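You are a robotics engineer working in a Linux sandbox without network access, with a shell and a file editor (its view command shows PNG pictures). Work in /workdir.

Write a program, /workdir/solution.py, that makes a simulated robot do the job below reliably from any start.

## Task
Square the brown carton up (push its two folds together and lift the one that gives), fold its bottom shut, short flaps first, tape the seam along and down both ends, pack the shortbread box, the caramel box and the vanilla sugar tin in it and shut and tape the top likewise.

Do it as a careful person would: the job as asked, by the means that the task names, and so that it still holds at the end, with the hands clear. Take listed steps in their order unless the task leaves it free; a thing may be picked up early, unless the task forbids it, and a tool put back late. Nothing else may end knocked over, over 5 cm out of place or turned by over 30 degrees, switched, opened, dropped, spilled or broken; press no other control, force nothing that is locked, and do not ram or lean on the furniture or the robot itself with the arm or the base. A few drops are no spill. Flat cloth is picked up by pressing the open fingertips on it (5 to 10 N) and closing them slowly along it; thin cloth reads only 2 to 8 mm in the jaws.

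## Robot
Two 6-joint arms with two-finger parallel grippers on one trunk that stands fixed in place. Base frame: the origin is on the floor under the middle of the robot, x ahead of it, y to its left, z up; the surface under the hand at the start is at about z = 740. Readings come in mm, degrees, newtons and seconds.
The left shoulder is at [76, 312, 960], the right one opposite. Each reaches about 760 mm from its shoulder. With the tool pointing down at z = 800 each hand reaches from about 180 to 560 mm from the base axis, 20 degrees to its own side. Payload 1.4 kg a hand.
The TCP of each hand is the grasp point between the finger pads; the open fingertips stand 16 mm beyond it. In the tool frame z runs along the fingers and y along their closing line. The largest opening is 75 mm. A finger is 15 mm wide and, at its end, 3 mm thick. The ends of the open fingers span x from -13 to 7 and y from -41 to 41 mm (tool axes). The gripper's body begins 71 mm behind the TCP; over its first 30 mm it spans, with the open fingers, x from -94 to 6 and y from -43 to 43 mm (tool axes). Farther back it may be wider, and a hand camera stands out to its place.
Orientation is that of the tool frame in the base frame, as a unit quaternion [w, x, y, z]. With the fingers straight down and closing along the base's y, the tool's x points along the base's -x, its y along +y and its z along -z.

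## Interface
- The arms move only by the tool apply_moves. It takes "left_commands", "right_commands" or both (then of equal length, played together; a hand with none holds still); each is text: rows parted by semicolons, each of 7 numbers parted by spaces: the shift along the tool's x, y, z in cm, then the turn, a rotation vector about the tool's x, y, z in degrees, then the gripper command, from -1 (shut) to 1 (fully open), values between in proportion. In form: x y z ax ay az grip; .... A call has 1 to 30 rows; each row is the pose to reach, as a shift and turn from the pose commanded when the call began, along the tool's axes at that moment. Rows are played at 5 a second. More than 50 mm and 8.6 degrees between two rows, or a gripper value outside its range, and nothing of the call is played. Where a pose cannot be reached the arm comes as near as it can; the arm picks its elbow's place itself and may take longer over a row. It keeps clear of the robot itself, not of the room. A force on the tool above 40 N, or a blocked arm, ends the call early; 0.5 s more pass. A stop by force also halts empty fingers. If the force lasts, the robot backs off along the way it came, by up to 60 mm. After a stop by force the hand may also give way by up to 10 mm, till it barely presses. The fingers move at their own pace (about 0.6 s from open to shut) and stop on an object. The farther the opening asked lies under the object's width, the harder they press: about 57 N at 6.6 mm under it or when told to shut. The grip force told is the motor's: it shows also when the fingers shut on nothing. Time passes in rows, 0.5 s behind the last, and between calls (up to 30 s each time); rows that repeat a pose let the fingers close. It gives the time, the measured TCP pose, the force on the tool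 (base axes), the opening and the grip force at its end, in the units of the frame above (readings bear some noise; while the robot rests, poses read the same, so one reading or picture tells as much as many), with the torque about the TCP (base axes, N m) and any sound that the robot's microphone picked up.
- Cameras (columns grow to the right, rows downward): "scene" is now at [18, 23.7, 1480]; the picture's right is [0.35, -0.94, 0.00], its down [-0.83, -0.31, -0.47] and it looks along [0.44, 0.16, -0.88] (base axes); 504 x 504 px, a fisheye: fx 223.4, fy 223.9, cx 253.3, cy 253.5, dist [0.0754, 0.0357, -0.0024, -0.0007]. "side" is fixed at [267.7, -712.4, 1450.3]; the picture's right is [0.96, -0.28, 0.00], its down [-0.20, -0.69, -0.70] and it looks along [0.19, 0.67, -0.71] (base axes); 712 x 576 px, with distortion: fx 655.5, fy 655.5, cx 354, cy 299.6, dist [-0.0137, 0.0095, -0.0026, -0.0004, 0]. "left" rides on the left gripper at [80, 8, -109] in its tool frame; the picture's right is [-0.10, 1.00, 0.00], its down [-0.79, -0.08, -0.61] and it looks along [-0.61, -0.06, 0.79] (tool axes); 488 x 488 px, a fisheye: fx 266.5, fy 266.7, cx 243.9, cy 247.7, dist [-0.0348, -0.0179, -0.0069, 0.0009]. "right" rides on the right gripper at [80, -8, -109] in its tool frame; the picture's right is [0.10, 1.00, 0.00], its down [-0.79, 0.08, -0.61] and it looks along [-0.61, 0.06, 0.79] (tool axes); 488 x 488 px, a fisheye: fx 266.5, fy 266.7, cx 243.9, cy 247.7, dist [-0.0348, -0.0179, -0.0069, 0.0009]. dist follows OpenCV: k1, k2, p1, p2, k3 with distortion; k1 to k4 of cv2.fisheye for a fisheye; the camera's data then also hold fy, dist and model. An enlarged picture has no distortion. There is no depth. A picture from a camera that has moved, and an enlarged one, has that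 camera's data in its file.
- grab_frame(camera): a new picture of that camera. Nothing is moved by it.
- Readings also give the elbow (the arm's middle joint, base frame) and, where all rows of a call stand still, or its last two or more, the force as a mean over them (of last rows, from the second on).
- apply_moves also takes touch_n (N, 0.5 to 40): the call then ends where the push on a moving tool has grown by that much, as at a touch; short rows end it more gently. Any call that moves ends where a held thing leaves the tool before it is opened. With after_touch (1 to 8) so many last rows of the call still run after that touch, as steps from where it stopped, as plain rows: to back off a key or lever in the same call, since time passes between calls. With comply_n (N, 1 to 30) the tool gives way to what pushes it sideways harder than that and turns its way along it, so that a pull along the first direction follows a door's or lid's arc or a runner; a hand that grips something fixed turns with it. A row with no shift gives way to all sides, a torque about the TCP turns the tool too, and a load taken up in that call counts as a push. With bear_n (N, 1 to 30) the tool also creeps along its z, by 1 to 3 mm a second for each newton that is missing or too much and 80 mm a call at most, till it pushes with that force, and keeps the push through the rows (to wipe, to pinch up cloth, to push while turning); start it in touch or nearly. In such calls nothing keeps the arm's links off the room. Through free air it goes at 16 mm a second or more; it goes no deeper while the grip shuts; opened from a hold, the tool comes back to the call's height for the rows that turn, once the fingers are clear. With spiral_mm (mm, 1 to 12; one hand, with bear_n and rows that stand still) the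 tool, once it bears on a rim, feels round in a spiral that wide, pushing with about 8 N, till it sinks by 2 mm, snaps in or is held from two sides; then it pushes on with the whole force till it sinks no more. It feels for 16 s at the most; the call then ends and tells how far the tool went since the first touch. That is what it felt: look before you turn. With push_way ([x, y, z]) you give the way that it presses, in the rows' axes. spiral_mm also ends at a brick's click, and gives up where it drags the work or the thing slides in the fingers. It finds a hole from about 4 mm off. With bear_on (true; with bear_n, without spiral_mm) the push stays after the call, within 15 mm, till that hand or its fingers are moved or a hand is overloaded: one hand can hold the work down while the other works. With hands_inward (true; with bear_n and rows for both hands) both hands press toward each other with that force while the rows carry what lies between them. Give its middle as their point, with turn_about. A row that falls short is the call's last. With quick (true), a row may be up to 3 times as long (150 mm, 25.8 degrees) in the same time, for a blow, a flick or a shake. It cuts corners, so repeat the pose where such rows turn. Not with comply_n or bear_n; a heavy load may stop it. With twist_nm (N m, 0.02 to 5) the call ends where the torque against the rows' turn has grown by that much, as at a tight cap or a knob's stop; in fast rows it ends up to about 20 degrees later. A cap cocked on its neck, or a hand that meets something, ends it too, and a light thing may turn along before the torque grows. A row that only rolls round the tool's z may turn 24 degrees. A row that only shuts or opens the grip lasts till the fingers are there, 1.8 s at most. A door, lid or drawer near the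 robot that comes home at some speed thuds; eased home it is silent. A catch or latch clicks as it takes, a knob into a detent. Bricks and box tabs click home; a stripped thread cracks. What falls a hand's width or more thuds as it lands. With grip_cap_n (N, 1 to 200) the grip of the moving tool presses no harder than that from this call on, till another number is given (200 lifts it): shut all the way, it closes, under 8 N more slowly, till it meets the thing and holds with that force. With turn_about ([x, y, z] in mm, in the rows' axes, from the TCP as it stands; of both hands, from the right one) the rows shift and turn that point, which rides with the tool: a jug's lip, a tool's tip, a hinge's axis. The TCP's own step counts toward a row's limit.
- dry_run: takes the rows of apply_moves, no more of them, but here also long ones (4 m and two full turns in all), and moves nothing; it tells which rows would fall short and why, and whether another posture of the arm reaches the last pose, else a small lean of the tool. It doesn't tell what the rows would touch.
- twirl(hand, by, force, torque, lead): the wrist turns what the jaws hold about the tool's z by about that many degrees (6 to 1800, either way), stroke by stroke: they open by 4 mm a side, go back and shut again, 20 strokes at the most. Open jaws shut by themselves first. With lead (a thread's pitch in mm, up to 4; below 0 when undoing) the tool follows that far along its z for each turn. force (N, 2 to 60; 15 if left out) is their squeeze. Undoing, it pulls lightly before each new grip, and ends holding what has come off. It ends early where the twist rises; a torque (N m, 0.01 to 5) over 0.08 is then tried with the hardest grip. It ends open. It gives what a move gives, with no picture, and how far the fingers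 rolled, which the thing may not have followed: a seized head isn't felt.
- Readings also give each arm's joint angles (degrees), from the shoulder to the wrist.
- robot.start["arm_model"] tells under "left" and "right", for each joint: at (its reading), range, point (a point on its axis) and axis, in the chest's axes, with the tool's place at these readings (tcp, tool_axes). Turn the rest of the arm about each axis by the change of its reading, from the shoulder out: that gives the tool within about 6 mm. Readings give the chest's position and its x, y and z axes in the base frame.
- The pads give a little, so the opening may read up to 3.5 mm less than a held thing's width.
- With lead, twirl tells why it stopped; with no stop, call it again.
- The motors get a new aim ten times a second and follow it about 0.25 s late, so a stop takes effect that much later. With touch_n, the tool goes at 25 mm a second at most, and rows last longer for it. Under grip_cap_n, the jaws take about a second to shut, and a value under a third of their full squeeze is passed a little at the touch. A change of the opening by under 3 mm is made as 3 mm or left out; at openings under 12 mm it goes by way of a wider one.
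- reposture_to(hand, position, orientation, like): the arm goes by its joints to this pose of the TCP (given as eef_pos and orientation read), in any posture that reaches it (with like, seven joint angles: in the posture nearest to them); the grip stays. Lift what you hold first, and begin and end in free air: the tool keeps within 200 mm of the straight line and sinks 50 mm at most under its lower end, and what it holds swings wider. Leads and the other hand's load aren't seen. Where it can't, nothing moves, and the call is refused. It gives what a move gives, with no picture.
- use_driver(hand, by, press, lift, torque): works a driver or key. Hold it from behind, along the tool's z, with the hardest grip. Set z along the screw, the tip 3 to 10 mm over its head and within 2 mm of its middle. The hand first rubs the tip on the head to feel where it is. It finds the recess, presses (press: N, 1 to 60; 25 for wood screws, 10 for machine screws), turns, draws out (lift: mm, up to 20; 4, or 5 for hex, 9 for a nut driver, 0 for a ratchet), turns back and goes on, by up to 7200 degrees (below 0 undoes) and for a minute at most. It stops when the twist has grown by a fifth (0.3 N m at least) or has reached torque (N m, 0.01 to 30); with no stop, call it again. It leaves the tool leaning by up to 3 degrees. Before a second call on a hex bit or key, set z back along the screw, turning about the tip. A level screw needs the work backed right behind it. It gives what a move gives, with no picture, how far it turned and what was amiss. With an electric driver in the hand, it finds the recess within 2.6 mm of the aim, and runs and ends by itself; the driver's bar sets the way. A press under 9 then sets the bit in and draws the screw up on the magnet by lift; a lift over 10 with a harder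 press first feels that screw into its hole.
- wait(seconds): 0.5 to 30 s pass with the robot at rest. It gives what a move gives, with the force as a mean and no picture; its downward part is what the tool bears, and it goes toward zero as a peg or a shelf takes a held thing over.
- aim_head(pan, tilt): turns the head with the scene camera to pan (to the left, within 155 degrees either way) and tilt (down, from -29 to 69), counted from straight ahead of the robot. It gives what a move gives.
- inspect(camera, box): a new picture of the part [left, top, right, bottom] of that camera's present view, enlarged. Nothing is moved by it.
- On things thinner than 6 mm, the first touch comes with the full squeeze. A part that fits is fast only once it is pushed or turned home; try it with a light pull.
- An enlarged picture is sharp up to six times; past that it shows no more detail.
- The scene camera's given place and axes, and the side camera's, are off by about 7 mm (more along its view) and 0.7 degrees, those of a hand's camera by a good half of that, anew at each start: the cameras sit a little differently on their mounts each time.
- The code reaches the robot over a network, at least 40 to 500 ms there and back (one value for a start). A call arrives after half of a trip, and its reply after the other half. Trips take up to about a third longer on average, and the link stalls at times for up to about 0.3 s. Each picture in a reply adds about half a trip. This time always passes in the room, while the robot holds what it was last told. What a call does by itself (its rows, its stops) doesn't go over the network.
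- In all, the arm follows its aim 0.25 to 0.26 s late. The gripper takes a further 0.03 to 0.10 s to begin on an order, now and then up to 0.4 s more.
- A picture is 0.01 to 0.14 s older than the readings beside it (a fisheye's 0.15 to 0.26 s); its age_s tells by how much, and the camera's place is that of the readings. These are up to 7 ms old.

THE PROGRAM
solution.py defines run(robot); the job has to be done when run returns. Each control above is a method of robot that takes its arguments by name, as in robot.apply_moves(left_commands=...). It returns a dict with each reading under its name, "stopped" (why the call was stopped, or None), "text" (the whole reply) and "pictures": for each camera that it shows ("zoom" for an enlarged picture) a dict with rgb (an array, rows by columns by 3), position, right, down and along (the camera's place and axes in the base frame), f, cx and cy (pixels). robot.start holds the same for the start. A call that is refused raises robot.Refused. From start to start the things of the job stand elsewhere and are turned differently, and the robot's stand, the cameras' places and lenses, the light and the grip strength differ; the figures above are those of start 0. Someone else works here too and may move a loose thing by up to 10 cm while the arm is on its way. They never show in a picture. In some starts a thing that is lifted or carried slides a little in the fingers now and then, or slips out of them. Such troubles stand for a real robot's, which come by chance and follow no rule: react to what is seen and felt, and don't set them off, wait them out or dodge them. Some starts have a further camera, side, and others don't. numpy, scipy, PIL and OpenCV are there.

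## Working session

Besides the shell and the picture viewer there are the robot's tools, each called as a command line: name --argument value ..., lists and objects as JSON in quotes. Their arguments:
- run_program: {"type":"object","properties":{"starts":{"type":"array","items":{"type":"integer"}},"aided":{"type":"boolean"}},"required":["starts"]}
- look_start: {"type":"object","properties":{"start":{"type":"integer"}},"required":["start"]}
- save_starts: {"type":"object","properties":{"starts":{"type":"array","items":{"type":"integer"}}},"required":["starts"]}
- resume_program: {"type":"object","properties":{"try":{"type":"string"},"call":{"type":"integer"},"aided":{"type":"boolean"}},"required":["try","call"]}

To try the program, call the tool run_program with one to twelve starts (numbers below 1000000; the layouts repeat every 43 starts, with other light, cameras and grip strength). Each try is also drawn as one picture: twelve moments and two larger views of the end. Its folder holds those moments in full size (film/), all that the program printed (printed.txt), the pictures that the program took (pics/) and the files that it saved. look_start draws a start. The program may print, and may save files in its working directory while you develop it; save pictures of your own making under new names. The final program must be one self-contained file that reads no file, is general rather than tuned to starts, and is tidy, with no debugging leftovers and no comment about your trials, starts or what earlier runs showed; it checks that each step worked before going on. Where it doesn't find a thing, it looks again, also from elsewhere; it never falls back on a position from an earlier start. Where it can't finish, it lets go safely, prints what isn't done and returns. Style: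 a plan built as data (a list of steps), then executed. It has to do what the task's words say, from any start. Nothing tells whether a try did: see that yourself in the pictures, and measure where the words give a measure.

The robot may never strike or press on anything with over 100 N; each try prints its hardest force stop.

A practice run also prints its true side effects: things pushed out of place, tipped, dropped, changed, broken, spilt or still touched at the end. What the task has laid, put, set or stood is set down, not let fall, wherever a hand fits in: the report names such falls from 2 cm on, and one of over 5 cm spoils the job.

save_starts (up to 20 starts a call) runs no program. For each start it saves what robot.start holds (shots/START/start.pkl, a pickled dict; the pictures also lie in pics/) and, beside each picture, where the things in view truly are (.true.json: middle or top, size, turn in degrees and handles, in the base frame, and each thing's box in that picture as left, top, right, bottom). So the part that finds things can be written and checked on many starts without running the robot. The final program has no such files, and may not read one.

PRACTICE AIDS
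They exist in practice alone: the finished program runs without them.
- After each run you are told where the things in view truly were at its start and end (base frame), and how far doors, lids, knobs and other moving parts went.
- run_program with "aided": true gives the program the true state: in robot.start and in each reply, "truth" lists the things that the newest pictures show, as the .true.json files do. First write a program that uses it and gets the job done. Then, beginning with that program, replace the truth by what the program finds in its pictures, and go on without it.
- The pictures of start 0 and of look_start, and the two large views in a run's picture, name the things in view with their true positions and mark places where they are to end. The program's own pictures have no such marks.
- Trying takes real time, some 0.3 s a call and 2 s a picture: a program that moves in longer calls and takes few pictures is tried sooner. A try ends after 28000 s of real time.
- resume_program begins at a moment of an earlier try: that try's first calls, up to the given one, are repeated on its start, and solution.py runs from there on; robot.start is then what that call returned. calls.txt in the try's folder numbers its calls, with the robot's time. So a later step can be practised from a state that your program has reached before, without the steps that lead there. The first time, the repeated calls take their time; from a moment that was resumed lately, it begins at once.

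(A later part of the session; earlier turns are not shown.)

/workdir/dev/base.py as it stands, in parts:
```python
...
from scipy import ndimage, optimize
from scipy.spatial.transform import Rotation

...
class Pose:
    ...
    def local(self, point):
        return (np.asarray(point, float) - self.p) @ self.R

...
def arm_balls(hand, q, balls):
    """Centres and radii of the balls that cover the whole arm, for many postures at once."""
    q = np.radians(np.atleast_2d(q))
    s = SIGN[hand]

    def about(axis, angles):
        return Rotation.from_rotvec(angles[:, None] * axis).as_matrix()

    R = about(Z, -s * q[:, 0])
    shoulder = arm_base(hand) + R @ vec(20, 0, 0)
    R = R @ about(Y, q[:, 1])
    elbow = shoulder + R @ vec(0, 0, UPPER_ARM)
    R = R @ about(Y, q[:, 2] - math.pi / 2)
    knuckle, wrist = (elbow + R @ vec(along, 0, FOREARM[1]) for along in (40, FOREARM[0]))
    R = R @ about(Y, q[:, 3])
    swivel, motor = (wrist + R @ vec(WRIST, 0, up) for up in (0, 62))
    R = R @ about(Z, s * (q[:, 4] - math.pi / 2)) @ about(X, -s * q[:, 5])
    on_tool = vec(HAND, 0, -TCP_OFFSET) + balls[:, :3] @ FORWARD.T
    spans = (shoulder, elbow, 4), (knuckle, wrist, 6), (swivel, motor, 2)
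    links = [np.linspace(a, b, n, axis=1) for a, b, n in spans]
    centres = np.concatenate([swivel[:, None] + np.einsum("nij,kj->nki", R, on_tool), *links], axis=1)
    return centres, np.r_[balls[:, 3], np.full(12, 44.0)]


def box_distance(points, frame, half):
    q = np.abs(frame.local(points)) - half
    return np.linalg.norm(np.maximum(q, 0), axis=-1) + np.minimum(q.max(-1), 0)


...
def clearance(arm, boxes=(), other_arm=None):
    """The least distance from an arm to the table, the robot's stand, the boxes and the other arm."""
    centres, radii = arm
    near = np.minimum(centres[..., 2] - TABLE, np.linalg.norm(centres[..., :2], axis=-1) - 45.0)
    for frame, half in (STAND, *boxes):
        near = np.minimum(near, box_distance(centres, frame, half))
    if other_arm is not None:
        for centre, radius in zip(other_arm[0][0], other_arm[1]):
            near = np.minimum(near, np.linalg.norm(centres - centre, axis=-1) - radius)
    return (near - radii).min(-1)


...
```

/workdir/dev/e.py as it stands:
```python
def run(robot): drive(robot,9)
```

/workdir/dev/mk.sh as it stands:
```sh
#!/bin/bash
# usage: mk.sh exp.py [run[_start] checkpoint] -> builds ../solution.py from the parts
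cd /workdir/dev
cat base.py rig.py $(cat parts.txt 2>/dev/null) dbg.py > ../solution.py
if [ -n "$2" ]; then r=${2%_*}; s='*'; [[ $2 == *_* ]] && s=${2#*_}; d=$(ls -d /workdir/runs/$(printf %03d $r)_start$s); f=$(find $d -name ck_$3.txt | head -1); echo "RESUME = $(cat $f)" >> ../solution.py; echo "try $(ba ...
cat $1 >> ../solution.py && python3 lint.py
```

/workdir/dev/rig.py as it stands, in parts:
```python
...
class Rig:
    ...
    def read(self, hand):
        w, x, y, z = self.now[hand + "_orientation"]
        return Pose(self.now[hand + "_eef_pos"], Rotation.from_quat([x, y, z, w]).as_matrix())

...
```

```bash
cd /workdir/dev; cat bench.py dbg.py
```

```text
# ---------------------------------------------------------------- the bench

SURVEY_POSTURES = ((-4, 16, 107, 75, 40, -28), (-12, 5, 135, 25, 36, 48), (17, -26, 146, -3, 41, 58),
                   (20, -17, 149, 7, 90, 78), (54, 22, 107, 48, 144, 19), (45, 38, 75, 65, 113, -9),
                   (54, 51, 49, 62, 95, 40), (56, -26, 98, 78, 99, 16), (31, -1, 123, 19, 129, -31),
                   (67, 11, 118, 48, 114, -94))

Form = namedtuple("Form", "pose size skew flaps", defaults=(None,))
Form.__doc__ = "How the carton is: lying, with its length, or standing, with its rim's height and its flaps' angles."


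def with_flaps(form, angle, *sides):
    return form._replace(flaps=tuple(angle if side in sides else form.flaps[side] for side in range(4)))


def is_shut(form):
    return bool(form.flaps) and min(form.flaps) >= 90


def panels_of(form):
    return carton_panels(form.flaps, form.size, form.skew) if form.flaps else tube_panels(form.skew, form.size)


def flap_rim(corner, u, v, pitch=6.0):
    return np.vstack([line(corner, corner + v, pitch), line(corner + u, corner + u + v, pitch),
                      line(corner + v, corner + u + v, pitch)])


def looks_of(form):
    """The carton's edges that show in a picture, and how well they have to match it."""
    panels = panels_of(form)
    if not form.flaps:
        return (FLAT_CARTON, 0.35) if form.skew < 10 else (Shape(panels), 0.38)
    if is_shut(form):
        return Shape(block(vec(*HALF, form.size / 2) + CARD / 2, (0, 0, (CARD - form.size) / 2))), 0.27
    lines = [flap_rim(*flap) for flap in panels[4:]]
    for (corner, u, v), angle in zip(panels, form.flaps):
        lines += [line(corner, corner + v), line(corner + v, corner + u + v)] + [line(corner, corner + u)] * (angle > 25)
    return Shape(panels, np.vstack(lines)), 0.26


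class Bench:
    """What is known of the table and the things on it, and the looks that keep it up to date."""

    def __init__(self, rig):
        self.rig, self.boxes = rig, rig.boxes
        self.edge, self.edges, self.gun = None, None, None
        self.forms, self.fallen = [], set()

    @property
    def form(self):
        return self.forms[0]

    @property
    def carton(self):
        return self.form.pose

    def aside(self, *hands, wide=False):
        """Takes hands out of the head's view."""
        for hand in hands:
            s = SIGN[hand]
            self.rig.travel(hand, Pose((200, 560 * s, 1000), turn(Z, 60 * s) @ DOWN) if wide
                            else Pose((290, 390 * s, 1000), DOWN))

    def calibrate(self):
        """Finds, from pictures of the table by all cameras, how the arms and cameras differ from their readings."""
        rig = self.rig
        rig.adopt(rig.bias, Pose())
        self.boxes.update(low=(Pose((450, 0, 780)), vec(300, 700, 40)), high=(Pose((720, 0, 890)), vec(220, 700, 150)))
        rig.set_jaws(75, *HANDS)
        self.aside(*HANDS, wide=True)
        rig.call("aim_head", pan=0, tilt=58)
        rig.look()
        views = [rig.look(vec(450, y, TABLE), radius) for y, radius in ((-120, 340), (270, 350), (-480, 385))]
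        shots = []
        for hand in HANDS:
            for q in SURVEY_POSTURES:
                rig.travel(hand, rig.bias[hand].true(tool_at(hand, q)))
                view = rig.snapshot(hand)
                shots.append((hand, rig.read(hand), view))
            self.aside(hand, wide=True)
        rig.adopt(*calibrate(views, shots))

    def survey(self):
        """Finds the table's edge, the leaflet, the goods and the gun with their boards, and the flat carton."""
        self.aside(*HANDS, wide=True)
        view = self.rig.look()
        self.edge = table_edge(view)
        score, foot, lean = find_leaflet(Edges(view))
        if score < 0.5:
            raise Trouble("the leaflet was not found")
        sheet = vec(22, LEAFLET_WIDTH / 2, LEAFLET_HEIGHT / 2)
        self.boxes["leaflet"] = (foot * Pose(R=turn(Y, lean))).along(20, 0, sheet[2]), sheet
        middle = [self.find_goods(name) for name in GOODS][1]
        for name, size, load in (("goods board", GOODS_BOARD, middle), ("gun board", GUN_BOARD, self.find_gun(view))):
            guess = flat_pose(*load.p[:2], TABLE + size[2] / 2, load.yaw)
            self.boxes[name] = self.find(name, [(Shape(block(size / 2)[-1:]), 0.4, guess)], 30, 12)[0], size / 2
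        self.expect(Form(flat_pose(415, -75, TABLE, -5), TALL + FLAP, 2))
        self.find_carton(140, 35)
        for name in ("low", "high"):
            self.boxes.pop(name, None)

    def find(self, name, candidates, shift, swing, hand=None):
        """The pose and the number of the best of some shapes, each given with the match it needs and a guess.

        The first look is the head's, or that of a hand over the thing. The next ones go farther afield.
        """
        points = np.vstack([guess.at(shape.wire[:, :3]) for shape, _, guess in candidates])
        middle = (points.min(0) + points.max(0)) / 2
        size = np.linalg.norm(points - middle, axis=1).max()
        for attempt in range(3):
            if attempt:
                self.aside(*HANDS, wide=True)
                shift, swing = max(shift, 125), max(swing, 35)
            if hand and not attempt:
                view = self.rig.glance(hand)
            else:
                view = self.rig.look(middle, size + 0.6 * shift) if attempt < 2 else self.look_over(middle)
            self.edges = Edges(view)
            fits = [fit(self.edges, shape, guess, shift, swing, 5 + shift / 45) for shape, _, guess in candidates]
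            spare = [score - needed for (score, _), (_, needed, _) in zip(fits, candidates)]
            if max(spare) > 0:
                return fits[np.argmax(spare)][1], np.argmax(spare)
        raise Trouble("the %s was not found" % name)

    def look_over(self, point):
        """A picture of a place by the camera of the nearer hand."""
        hand = "left" if point[1] > 0 else "right"
        out = unit((point - arm_base(hand)) * (1, 1, 0))
        reach = np.clip((point - arm_base(hand)) @ out - 160, 230, 380)
        self.rig.travel(hand, Pose(arm_base(hand) + reach * out + 40 * Z, aim(-Z, -out)))
        view = self.rig.glance(hand)
        self.aside(hand, wide=True)
        return view

    def level_at(self, point, board):
        """The height at which a thing rests: on its board, across the board's edge or on the table."""
        if board not in self.boxes:
            return BOARD_TOP
        frame, half = self.boxes[board]
        return np.interp(np.max(np.abs(frame.local(point)[:2]) - half[:2]), (-10, 30), (BOARD_TOP, TABLE))

    def find_goods(self, name):
        """Finds one of the goods by its colour and edges; one that has fallen may lie on any face."""
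        (size, colour), upright = GOODS[name], Pose(R=turn(Y, 90))
        ways = [(size / 2, Pose()), (size[[0, 2, 1]] / 2, Pose()), (size / 2, upright)][:3 if name in self.fallen else 1]
        for attempt in range(3):
            if attempt:
                self.aside(*HANDS, wide=True)
            last = self.boxes[name][0].p if name in self.boxes else vec(500, 200, TABLE)
            view = self.rig.look() if attempt < 2 else self.look_over(last)
            guess = spot(view, colour, BOARD_TOP + 0.7 * size[2])
            edges = Edges(self.rig.look(guess, 90) if attempt < 2 else view)
            fits = []
            for half, way in ways:
                extent = np.abs(way.R @ half)
                start = flat_pose(*guess[:2], self.level_at(guess, "goods board") + extent[2], 0)
                score, pose = fit(edges, Shape(block(extent)), start, extent[2] - 6, 90, 5)
                fits.append((score * (top_share(edges.view, pose, extent, colour) > 0.2), pose * way, half))
            score, pose, half = max(fits, key=lambda found: found[0])
            print('  goods',name[:5],[round(f[0],2) for f in fits],fm([*pose.p,pose.yaw]),fm([*TRUTH[name]['centre'],TRUTH[name]['yaw']]) if name in TRUTH else '')
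            if score > 0.28:
                self.boxes[name] = pose, half
                return pose
        raise Trouble("the %s was not found" % name)

    def refind_goods(self, name, hand):
        """A closer look at one of the goods from a hand over it; the head looks for it if it is gone."""
        pose, half = self.boxes[name]
        level = flat_pose(*pose.p, Pose(R=aim(Z, cross(pose.R[:, 1], Z))).yaw)
        way, view = level.inv() * pose, self.rig.glance(hand)
        extent = np.abs(way.R @ half)
        score, level = fit(Edges(view), Shape(block(extent)), level, 16, 10, 4)
        print('   refind %.2f top %.2f'%(score,top_share(view, level, extent, GOODS[name][1])), fm([*level.p[:2],level.yaw]), fm([*TRUTH[name]['centre'],TRUTH[name]['yaw']]) if name in TRUTH else '')
        if score < 0.3 or top_share(view, level, extent, GOODS[name][1]) < 0.2:
            raise Trouble("the %s is not where it was" % name)
        self.boxes[name] = level * way, half
        return level * way

    def in_carton(self, name):
        """Whether the right hand, from over the open carton, sees one of the goods in it."""
        inside = self.carton.at(level_grid((-90, 90), (-65, 65), 55 - SHORT, 3))
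        s = share(self.rig.glance("right"), inside, GOODS[name][1]); print('   inside %.2f'%s)
        return s > 0.04

    def note_gun(self, pose):
        self.gun, self.boxes["gun"] = pose, (pose, vec(155, 62, 29))
        return pose

    def find_gun(self, view=None, hand=None):
        """The gun, by its colour in a whole picture, or else near where it was."""
        guess, shift, swing = self.gun, 20, 15
        if view:
            x, y, _ = spot(view, RED, 795)
            guess = flat_pose(x, y, self.level_at(vec(x, y, 0), "gun board") + GUN_LEVEL, 0)
            shift, swing = 120, 180 if "gun" in self.fallen else 40
        return self.note_gun(self.find("tape gun", [(GUN, 0.45, guess)], shift, swing, hand)[0])

    def expect(self, *forms):
        """Notes the forms that the carton may have by now, the likeliest first."""
        corners = np.array([corner + a * u + b * v for corner, u, v in panels_of(forms[0]) for a in (0, 1) for b in (0, 1)])
        low, high = corners.min(0), corners.max(0)
        self.forms, self.boxes["carton"] = forms, (forms[0].pose.along(*(low + high) / 2), (high - low) / 2)

    def find_carton(self, shift=20, swing=10):
        """Finds the carton, and which of the expected forms it has."""
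        pose, best = self.find("carton", [(*looks_of(form), form.pose) for form in self.forms], shift, swing)
        self.expect(self.forms[best]._replace(pose=pose))
        return pose

    def measure_flap(self, side, angles):
        """Finds, in the last picture of the carton, which of some angles a flap has come to rest at."""
        def score(angle):
            panels = panels_of(with_flaps(self.form, angle, side))
            wire = flap_rim(*panels[4 + side], 4)
            wire = wire[unhidden(wire[:, :3], self.carton.local(self.edges.view.pose.p), panels)]
            return self.edges.at(self.carton.at(wire[:, :3]), wire[:, 3:] @ self.carton.R.T, 1.5) if len(wire) else 0.0

        self.expect(with_flaps(self.form, max(angles, key=score), side))
        return self.form.flaps[side]

    def is_taped(self):
        """Whether, in the last picture, the carton is shut, with tape on the seam and down the left end: more orange than the card."""
        def orange(places, y):
            points = self.carton.at([[(x, y + dy, z) for dy in (-6, 0, 6)] for x, z in places])
            red, _, blue = np.median(self.edges.view.sample(points), axis=(0, 1)) + 10
            return math.log(red / blue)

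        patches = [(x, CARD) for x in (40, 60, 80)], [(HALF[0] + 2, z) for z in (-28, -34, -40)]
        print('   orange',[[round(orange(p,y),2) for y in (-52,0,52)] for p in patches])
        return is_shut(self.form) and all(orange(patch, 0) > min(orange(patch, -52), orange(patch, 52)) + 0.25 for patch in patches)


# ======================= dev only
np.set_printoptions(precision=1, suppress=True, linewidth=200)
TRUTH = {}; CALLS=[0]; FRAME=[Pose()]
def fm(v,n=0): return '('+' '.join('%.*f'%(n,x) for x in v)+')'
_call=Rig.call
def _counted(self,name,**a):
    r=_call(self,name,**a); CALLS[0]+=1
    for t in r.get('truth') or []: TRUTH[t['name'].replace('brown carton ', '').replace('brown ','')] = t
    if r.get('stopped') and 'touch_n' not in a: print('   !stop',CALLS[0],str(r['stopped'])[:70]); show(self,'',st=True)
    for l in r['text'].split('\n'):
        if any(w in l for w in ('out of reach','leant','slid','slip','left the')) or l.startswith('heard') and set(l[6:].replace(',',' ').split())-{'rip'}: print('   !',CALLS[0],l[:130])
    return r
Rig.call=_counted
def show(rig, tag='', hands=HANDS, st=False):
    s = '%-7s' % (tag,); F=FRAME[0]
    for h in hands:
        p = rig.pose(h)
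        s += ' %s%s F%s' % (h[0].upper(), fm(F.local(p.at(0,0,16))), fm(rig.force(h)@F.R))
        if 0.3<rig.opening(h)<74: s+=' o%.1f'%rig.opening(h)
    print(s, end='' if st else '\n')
    if st: state('',keys=st)
def state(tag='', keys=True):
    T=TRUTH; s = ' <%s> ' % tag
    if 'carton' in T: s += 'c%s y%.0f t%s ' % (fm(FRAME[0].local(T['carton']['centre'])), T['carton']['yaw'], T['carton']['tilt'])
    for k in sorted(T, key=lambda k: k.split()[::-1]):
        if 'now' in T[k]:
            n=''.join(w[0] for w in k.split()[:2])
            if (keys is True and (abs(T[k]['now'])>2 and n not in('bw','rw') or n=='lw')) or (keys is not True and n in keys): s += '%s=%.0f ' % (n, T[k]['now'])
    print(s)
def ctruth():
    """middle of the walls; x toward the left wall, y toward the back wall"""
    g=lambda n:vec(*TRUTH[n]['centre'])
    l,r=g('left wall'),g('right wall'); c=(l+r)/2; x=unit(l-r); y=g('back wall')-g('carton'); y=unit(y-x*(x@y))
    return Pose(c,np.column_stack([x,y,np.cross(x,y)]))
def gtruth():
    g=TRUTH['red tape gun']; c=vec(*g['centre']); h=vec(*g['handles'][0])-c
    return flat_pose(*c, math.degrees(math.atan2(-h[1],-h[0]))-10.4)
SIDE=[None]
def side(rig,point,size):
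    if SIDE[0] is None:
        try: SIDE[0]=View(rig.call('grab_frame',camera='side')['pictures']['side'])
        except Exception: SIDE[0]=False
    v=SIDE[0]
    if not v: return
    uv=v.project(np.array(point,float)); r=size/2*v.f[0]/np.linalg.norm(point-v.pose.p)
    rig.call('inspect',camera='side',box=[int(a) for a in (max(0,uv[0]-r*1.23),max(0,uv[1]-r),min(712,uv[0]+r*1.23),min(576,uv[1]+r))])
def ck(job,name):
    import pickle,base64,io,zlib
    rig=job.rig; job.bench.edges=None if name[0]!='!' else job.bench.edges; keep=rig.robot,rig.now; rig.robot=rig.now=None
    if rig.head is not None: rig.head.rgb=None
    G=globals()
    class P(pickle.Pickler):
        def persistent_id(self,o): return o.__name__ if isinstance(o,type) and G.get(o.__name__) is o and o.__module__==__name__ else None
    b=io.BytesIO(); P(b).dump((CALLS[0],FRAME[0],job)); rig.robot,rig.now=keep
    open('ck_%s.txt'%name,'w').write("{'calls':%d,'data':%r}"%(CALLS[0],base64.b64encode(zlib.compress(b.getvalue())).decode()))
def boot(robot):
    import pickle,base64,io,zlib
    if 'RESUME' not in globals(): return Job(robot)
    G=globals()
    class U(pickle.Unpickler):
        def persistent_load(self,n): return G[n]
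    CALLS[0],FRAME[0],old=U(io.BytesIO(zlib.decompress(base64.b64decode(RESUME['data'])))).load()
    job=Job(robot)
    for new,o in ((job.rig,old.rig),(job.bench,old.bench),(job,old)):
        new.__dict__.update({k:v for k,v in o.__dict__.items() if k not in('rig','bench','robot','now')})
    return job
def struth(H):
    c=ctruth(); x=c.R[:,0]*(1 if c.R[1,0]>0 else -1)
    return flat_pose(*c.p[:2],740+H,math.degrees(math.atan2(x[1],x[0])))
_find=Bench.find; _fit=fit; SC=[]; QUIET=[False]
def fit(*a,**k):
    r=_fit(*a,**k); SC.append(r[0]); return r
def _f(self,name,cands,shift,swing,hand=None):
    SC.clear(); P,k=_find(self,name,cands,shift,swing,hand); T=None; n=len(cands); extra=''
    try:
        if name=='carton':
            f=self.forms[k]; extra='sk%.0f %s'%(f.skew,'' if f.flaps else 'lying')
            if f.flaps: T=struth(f.size)
            else: c=TRUTH['carton']; T=flat_pose(*c['centre'][:2],740,wrap(c['yaw']+90,180))
        elif name=='tape gun': T=gtruth()
    except KeyError: pass
    if not QUIET[0] or len(SC)>n: print('  see %s %s sc %.2f%s %s'%(name[:9],fm([*P.p[:2],P.yaw]),max(SC[-n:]),' (retry %.2f)'%max(SC[:n]) if len(SC)>n else '',extra), '' if T is None else 'err '+fm([*(P.p-T.p)[:2],wrap(P.yaw-T.yaw,180)],1))
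    return P,k
Bench.find=_f
def spy(cls,name):
    f=getattr(cls,name); depth=spy.depth
    def g(self,*a,**k):
        depth[0]+=1
        try: r=f(self,*a,**k)
        finally: depth[0]-=1
        if depth[0]==0 and not QUIET[0]: print('  plan',name,str(('%.0f'%r[0],r[1]) if isinstance(r,tuple) else r).replace(' | z 0.00 0.00 1.00',''))
        return r
    setattr(cls,name,g)
spy.depth=[0]
for n in('folding','taping','sealing_place','overturning','clamping','raising','rolling','parking','packing_place','relaying','towing','pulling','squeezing'): spy(Planner,n)
def tip_angle():
    c=ctruth(); return c
def cstate(tag=''):
    c=ctruth(); x=c.R[:,0]; f=cross(x,Z); print('   <%s> mid%s head %.0f roll %.0f ang %.0f lw %.0f'%(tag,fm(c.p),math.degrees(math.atan2(x[1],x[0])),math.degrees(math.asin(x[2])),math.degrees(math.atan2(c.R[:,1]@f,c.R[2,1])),TRUTH['left wall']['now']))

def gun_err(job):
    """true gun in the frame of the believed gun: centre shift, dip and yaw of the handle"""
    g=TRUTH['red tape gun']; P=job.rig.pose('right')*job.held['right'][1].inv()
    c=P.local(g['centre']); h=unit(P.local(g['handles'][0])-c); h0=unit((-93,-17,0))
    R=Rotation.align_vectors([h],[h0])[0].as_matrix()
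    return 'dc%s rot%s droller%s'%(fm(c),fm(rotvec(R)),fm(Pose(c,R).at(GUN_ROLLER)-GUN_ROLLER))
def roller(job):
    G=job.rig.pose('right')*job.held['right'][1].inv(); C=job.bench.carton; d=-G.R[:,0]@C.R
    return 'roller%s slant %.0f F%s'%(fm(C.local(G.at(GUN_ROLLER))),math.degrees(math.atan2(d[2],d[0])),fm(job.rig.force('right')@C.R))

def drive(robot,first=0,last=99):
    import time,traceback
    job=boot(robot)
    for number,(what,step,*arguments) in list(enumerate(PLAN))[first:last]:
        for job.attempt in range(ATTEMPTS):
            print('== %d %s [%d] call %d t %.0f cpu %.0f'%(number,what,job.attempt,CALLS[0],job.rig.now['clock'],time.process_time()))
            try:
                step(job,*arguments); break
            except (Trouble,robot.Refused) as trouble:
                print('TROUBLE',trouble,'@',[f.name for f in traceback.extract_tb(trouble.__traceback__)][1:]); state()
                try: job.recover()
                except (Trouble,robot.Refused) as t2: print('TROUBLE in recover',t2)
        else:
            print('GAVE UP'); return job
        e=job.bench.edges; ck(job,str(number+1)); job.bench.edges=e
    print('FINISHED'); return job
```

```bash
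cd /workdir/dev; python3 - <<'EOF'
import re
s=open('base.py').read()
s=s.replace("from scipy.spatial.transform import Rotation","from scipy.spatial.distance import cdist\nfrom scipy.spatial.transform import Rotation")
s=s.replace("spans = (shoulder, elbow, 4),","spans = (shoulder + 14 * Z, elbow, 4),")
s=s.replace('''    q = np.abs(frame.local(points)) - half
    return np.linalg.norm(np.maximum(q, 0), axis=-1) + np.minimum(q.max(-1), 0)
''','''    x, y, z = q = np.abs(frame.R.T @ (points.reshape(-1, 3) - frame.p).T) - half[:, None]
    outside = np.sqrt((np.maximum(q, 0) ** 2).sum(0))
    return (outside + np.minimum(np.maximum(np.maximum(x, y), z), 0)).reshape(points.shape[:-1])
''')
s=s.replace("np.linalg.norm(centres[..., :2], axis=-1) - 45.0)","np.hypot(centres[..., 0], centres[..., 1]) - 45.0)")
s=s.replace('''        for centre, radius in zip(other_arm[0][0], other_arm[1]):
            near = np.minimum(near, np.linalg.norm(centres - centre, axis=-1) - radius)
''','''        apart = cdist(other_arm[0][0], centres.reshape(-1, 3)) - other_arm[1][:, None]
        near = np.minimum(near, apart.min(0).reshape(near.shape))
''')
s=s.replace('''np.einsum("nij,kj->nki", R, on_tool)''','''on_tool @ R.transpose(0, 2, 1)''')
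open('base.py','w').write(s)
EOF
cat fake.py | head -80; grep -n "box_distance" *.py | grep -v "^base"
```

```text
"""Offline walk through the plan with a perfect robot: finds planning and Python errors."""
from lib import *
import traceback,random
TRUTH={}; LOG=[]
def fm(v,n=0): return '('+' '.join('%.*f'%(n,x) for x in v)+')'
def show(*a,**k): pass
state=show
def roller(job): return ''
realprint=print
import lib; lib.print=lambda *a,**k:None; lib.fm=fm; lib.show=lib.state=show; lib.roller=roller; lib.TRUTH={}
class Robot:
    class Refused(Exception): pass
    start=pickle.load(open('/workdir/shots/0/start.pkl','rb'))
def simulate(n,w,seed=0,fail=0.0,noise=1.0):
    rnd=np.random.default_rng(seed); job=Job(Robot()); rig,bench=job.rig,job.bench
    true={h:rig.pose(h) for h in HANDS}; rig.pose=lambda h:true[h]; T=[0.0]; ctx={}
    def call(name,**a):
        if name=='wait': T[0]+=a['seconds']
        return {'stopped':None,'text':''}
    rig.call=call
    def play(rows,**o):
        for h,ps in rows.items():
            last=rig.sent[h]
            for p in ps:
                g=last.gap(p); assert g[0]<50 and g[1]<8.6,('row too long',h,g); last=p
                if margin(h,p)<-3 and h not in ctx.get('warned',()): ctx['warned']=(h,); realprint('     reach',h,'%.0f'%margin(h,p),[f.name for f in traceback.extract_stack()][3:-2])
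            rig.sent[h]=true[h]=ps[-1]
        T[0]+=len(ps)/5+0.8; rig.heard+=['rip','snap']; ctx.pop('warned',0)
        if rnd.random()<fail: return 'injected'
    rig.play=play
    move=Rig.move
    def mv(ways,**o):
        try: return move(rig,ways,**o)
        finally:
            for h,way in ways.items(): true[h]=poses_of(way)[-1] if isinstance(way[-1],Key) or not ctx.get('sq') else true[h]
    rig.move=mv
    def opening(h):
        if rig.jaw[h]>-0.99: return 37.5*(rig.jaw[h]+1)
        names=[f.name for f in traceback.extract_stack(limit=8)]
        if job.held[h]: return 20 if job.held[h][0]=='gun' else 2*bench.boxes[job.held[h][0]][1][1]
        return 2 if 'carry' in names else 20 if 'take_gun' in names else 0
    rig.opening=opening
    def find(name,cands,shift,swing,hand=None):
        p=cands[0][2]
        if ctx.get(name) is not p and name=='carton' and bench.form.flaps and 'approach' not in [f.name for f in traceback.extract_stack(limit=5)]:
            p=p.moved(noise*vec(*rnd.normal(size=2)*7,0)).turned(Z,noise*rnd.normal()*2)
        ctx[name]=p; return p,0
    bench.find=find
    bench.measure_flap=lambda side,angles: (bench.expect(with_flaps(bench.form,-2 if angles[0]==-30 else bench.form.flaps[side],side)),bench.form.flaps[side])[1]
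    bench.find_goods=lambda name: bench.boxes[name][0]
    bench.refind_goods=lambda name,hand: bench.boxes[name][0]
    bench.in_carton=lambda name: not job.held['right'] and np.all(bench.boxes[name][0].p==0)
    bench.is_taped=lambda: is_shut(bench.form)
    job.measure_grip=lambda: job.held['right'][1]
    job.plant=lambda *a: None
    rig.look=lambda *a: None
    bench.boxes.update(w['boxes']); bench.edge=w['edge']; bench.note_gun(w['gun']); bench.expect(Form(w['flat'],TALL+FLAP,2)); bench.aside(*HANDS,wide=True)
    sq=Job.squeeze
    out=[]; slides=[0]; sl=job.slide
    def slide(g): slides[0]+=1; sl(g)
    job.slide=slide
    for number,(what,step,*a) in list(enumerate(PLAN))[2:]:
        t0=time.process_time(); s0=slides[0]
        for job.attempt in range(ATTEMPTS):
            try:
                if job.attempt: job.recover()
                if step is Job.squeeze:
                    job.make_room(); job.approach(lambda f:squeeze_strokes(f,*job.planner.squeezing(f)[1])); bench.expect(bench.form._replace(skew=42)); bench.aside(*HANDS)
                else: step(job,*a)
                break
            except Trouble as t:
                if 'injected' not in str(t) and 'stopped on' not in str(t): realprint('  ',n,number,what,'TROUBLE',t,[f.name for f in traceback.extract_tb(t.__traceback__)][1:])
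            except Exception: realprint('  ',n,number,what,'ERROR',traceback.format_exc()[-600:])
        else: realprint('  ',n,'GAVE UP at',number,what); break
        out.append('%d:%.0f%s'%(number,time.process_time()-t0,'s'*(slides[0]-s0)))
    realprint(n,'motion %.0f s; cpu'%T[0],' '.join(out),flush=True)
if __name__=='__main__':
    from multiprocessing import Pool
    W=worlds(); fail=float(sys.argv[1]); seed=int(sys.argv[2]); ns=[int(a) for a in sys.argv[3:]] or list(W)
    def one(n): simulate(n,W[n],seed+n,fail)
plan.py:70:                   *(box_distance(rim, *box).min() for name, box in self.bench.boxes.items() if name not in ignore))
plan.py:158:            room = min((box_distance(centres, *STAND) - radii).min() for centres, radii in hardest)
plan.py:225:                room = box_distance(key.pose.at(balls[:, :3]), pose * path[0][0].inv() * box, half) - balls[:, 3]
```

```bash
cd /workdir/dev; echo 'def run(robot): drive(robot)' > e.py; ./mk.sh e.py; cat lib.py | head -20; time timeout 500 python3 fake.py 0 0 0 2
```

```text
built
from off import *
import time
DEBUG={}
for f in ['rig.py']+open('/workdir/dev/parts.txt').read().split(): exec(compile(open('/workdir/dev/'+f).read(),f,'exec'))
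def calibrated(s):
    D=data(s); x,p,R=pickle.load(open('/workdir/dev/cache/cal%d.pkl'%s,'rb')); fix=Pose(p,R); D['bias']={'left':Bias('left',x[:20]),'right':Bias('right',x[20:40])}
    def V(d): v=View(d); v.pose=fix*v.pose; return v
    D['scene']=V(D['scene']); D['survey']=[V(v) for v in D['survey']]; D['close']={k:V(v) for k,v in D['close'].items()}
    H=[]
    for h,d,p,R in D['hands']: v=View(d); v.pose=D['bias'][h].camera(Pose(p,R),v.pose); H.append((h,v))
    D['hands']=H; return D
def gunT(D):
    g=D['truth']['red tape gun']; c=vec(*g['centre']); h=vec(*g['handles'][0])-c
    return flat_pose(*c, math.degrees(math.atan2(-h[1],-h[0]))-10.4)
def cartonT(D):
    c=D['truth']['carton']; return flat_pose(c['centre'][0], c['centre'][1], 740, wrap(c['yaw'] + 90, 180))
def draw(v,shape,P,im=None,c=(0,255,0)):
    im=im or Image.fromarray(v.rgb); d=ImageDraw.Draw(im)
    for u in v.project(P.at(shape.seen_from(P.local(v.pose.p))[:,:3])): d.point(tuple(u+.5),fill=c)
    return im
0 motion 1064 s; cpu 2:1 3:0 4:1 5:0 6:0 7:1 8:0 9:1 10:4s 11:4 12:1 13:1 14:1 15:0 16:0 17:1 18:0 19:1 20:0 21:0
2 motion 1090 s; cpu 2:2 3:1 4:2 5:0 6:0 7:1 8:0 9:2 10:58s 11:15 12:1 13:1 14:1 15:0 16:0 17:0 18:0 19:5s 20:1 21:0
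real	1m31.617s
user	1m48.829s
sys	0m1.340s
```

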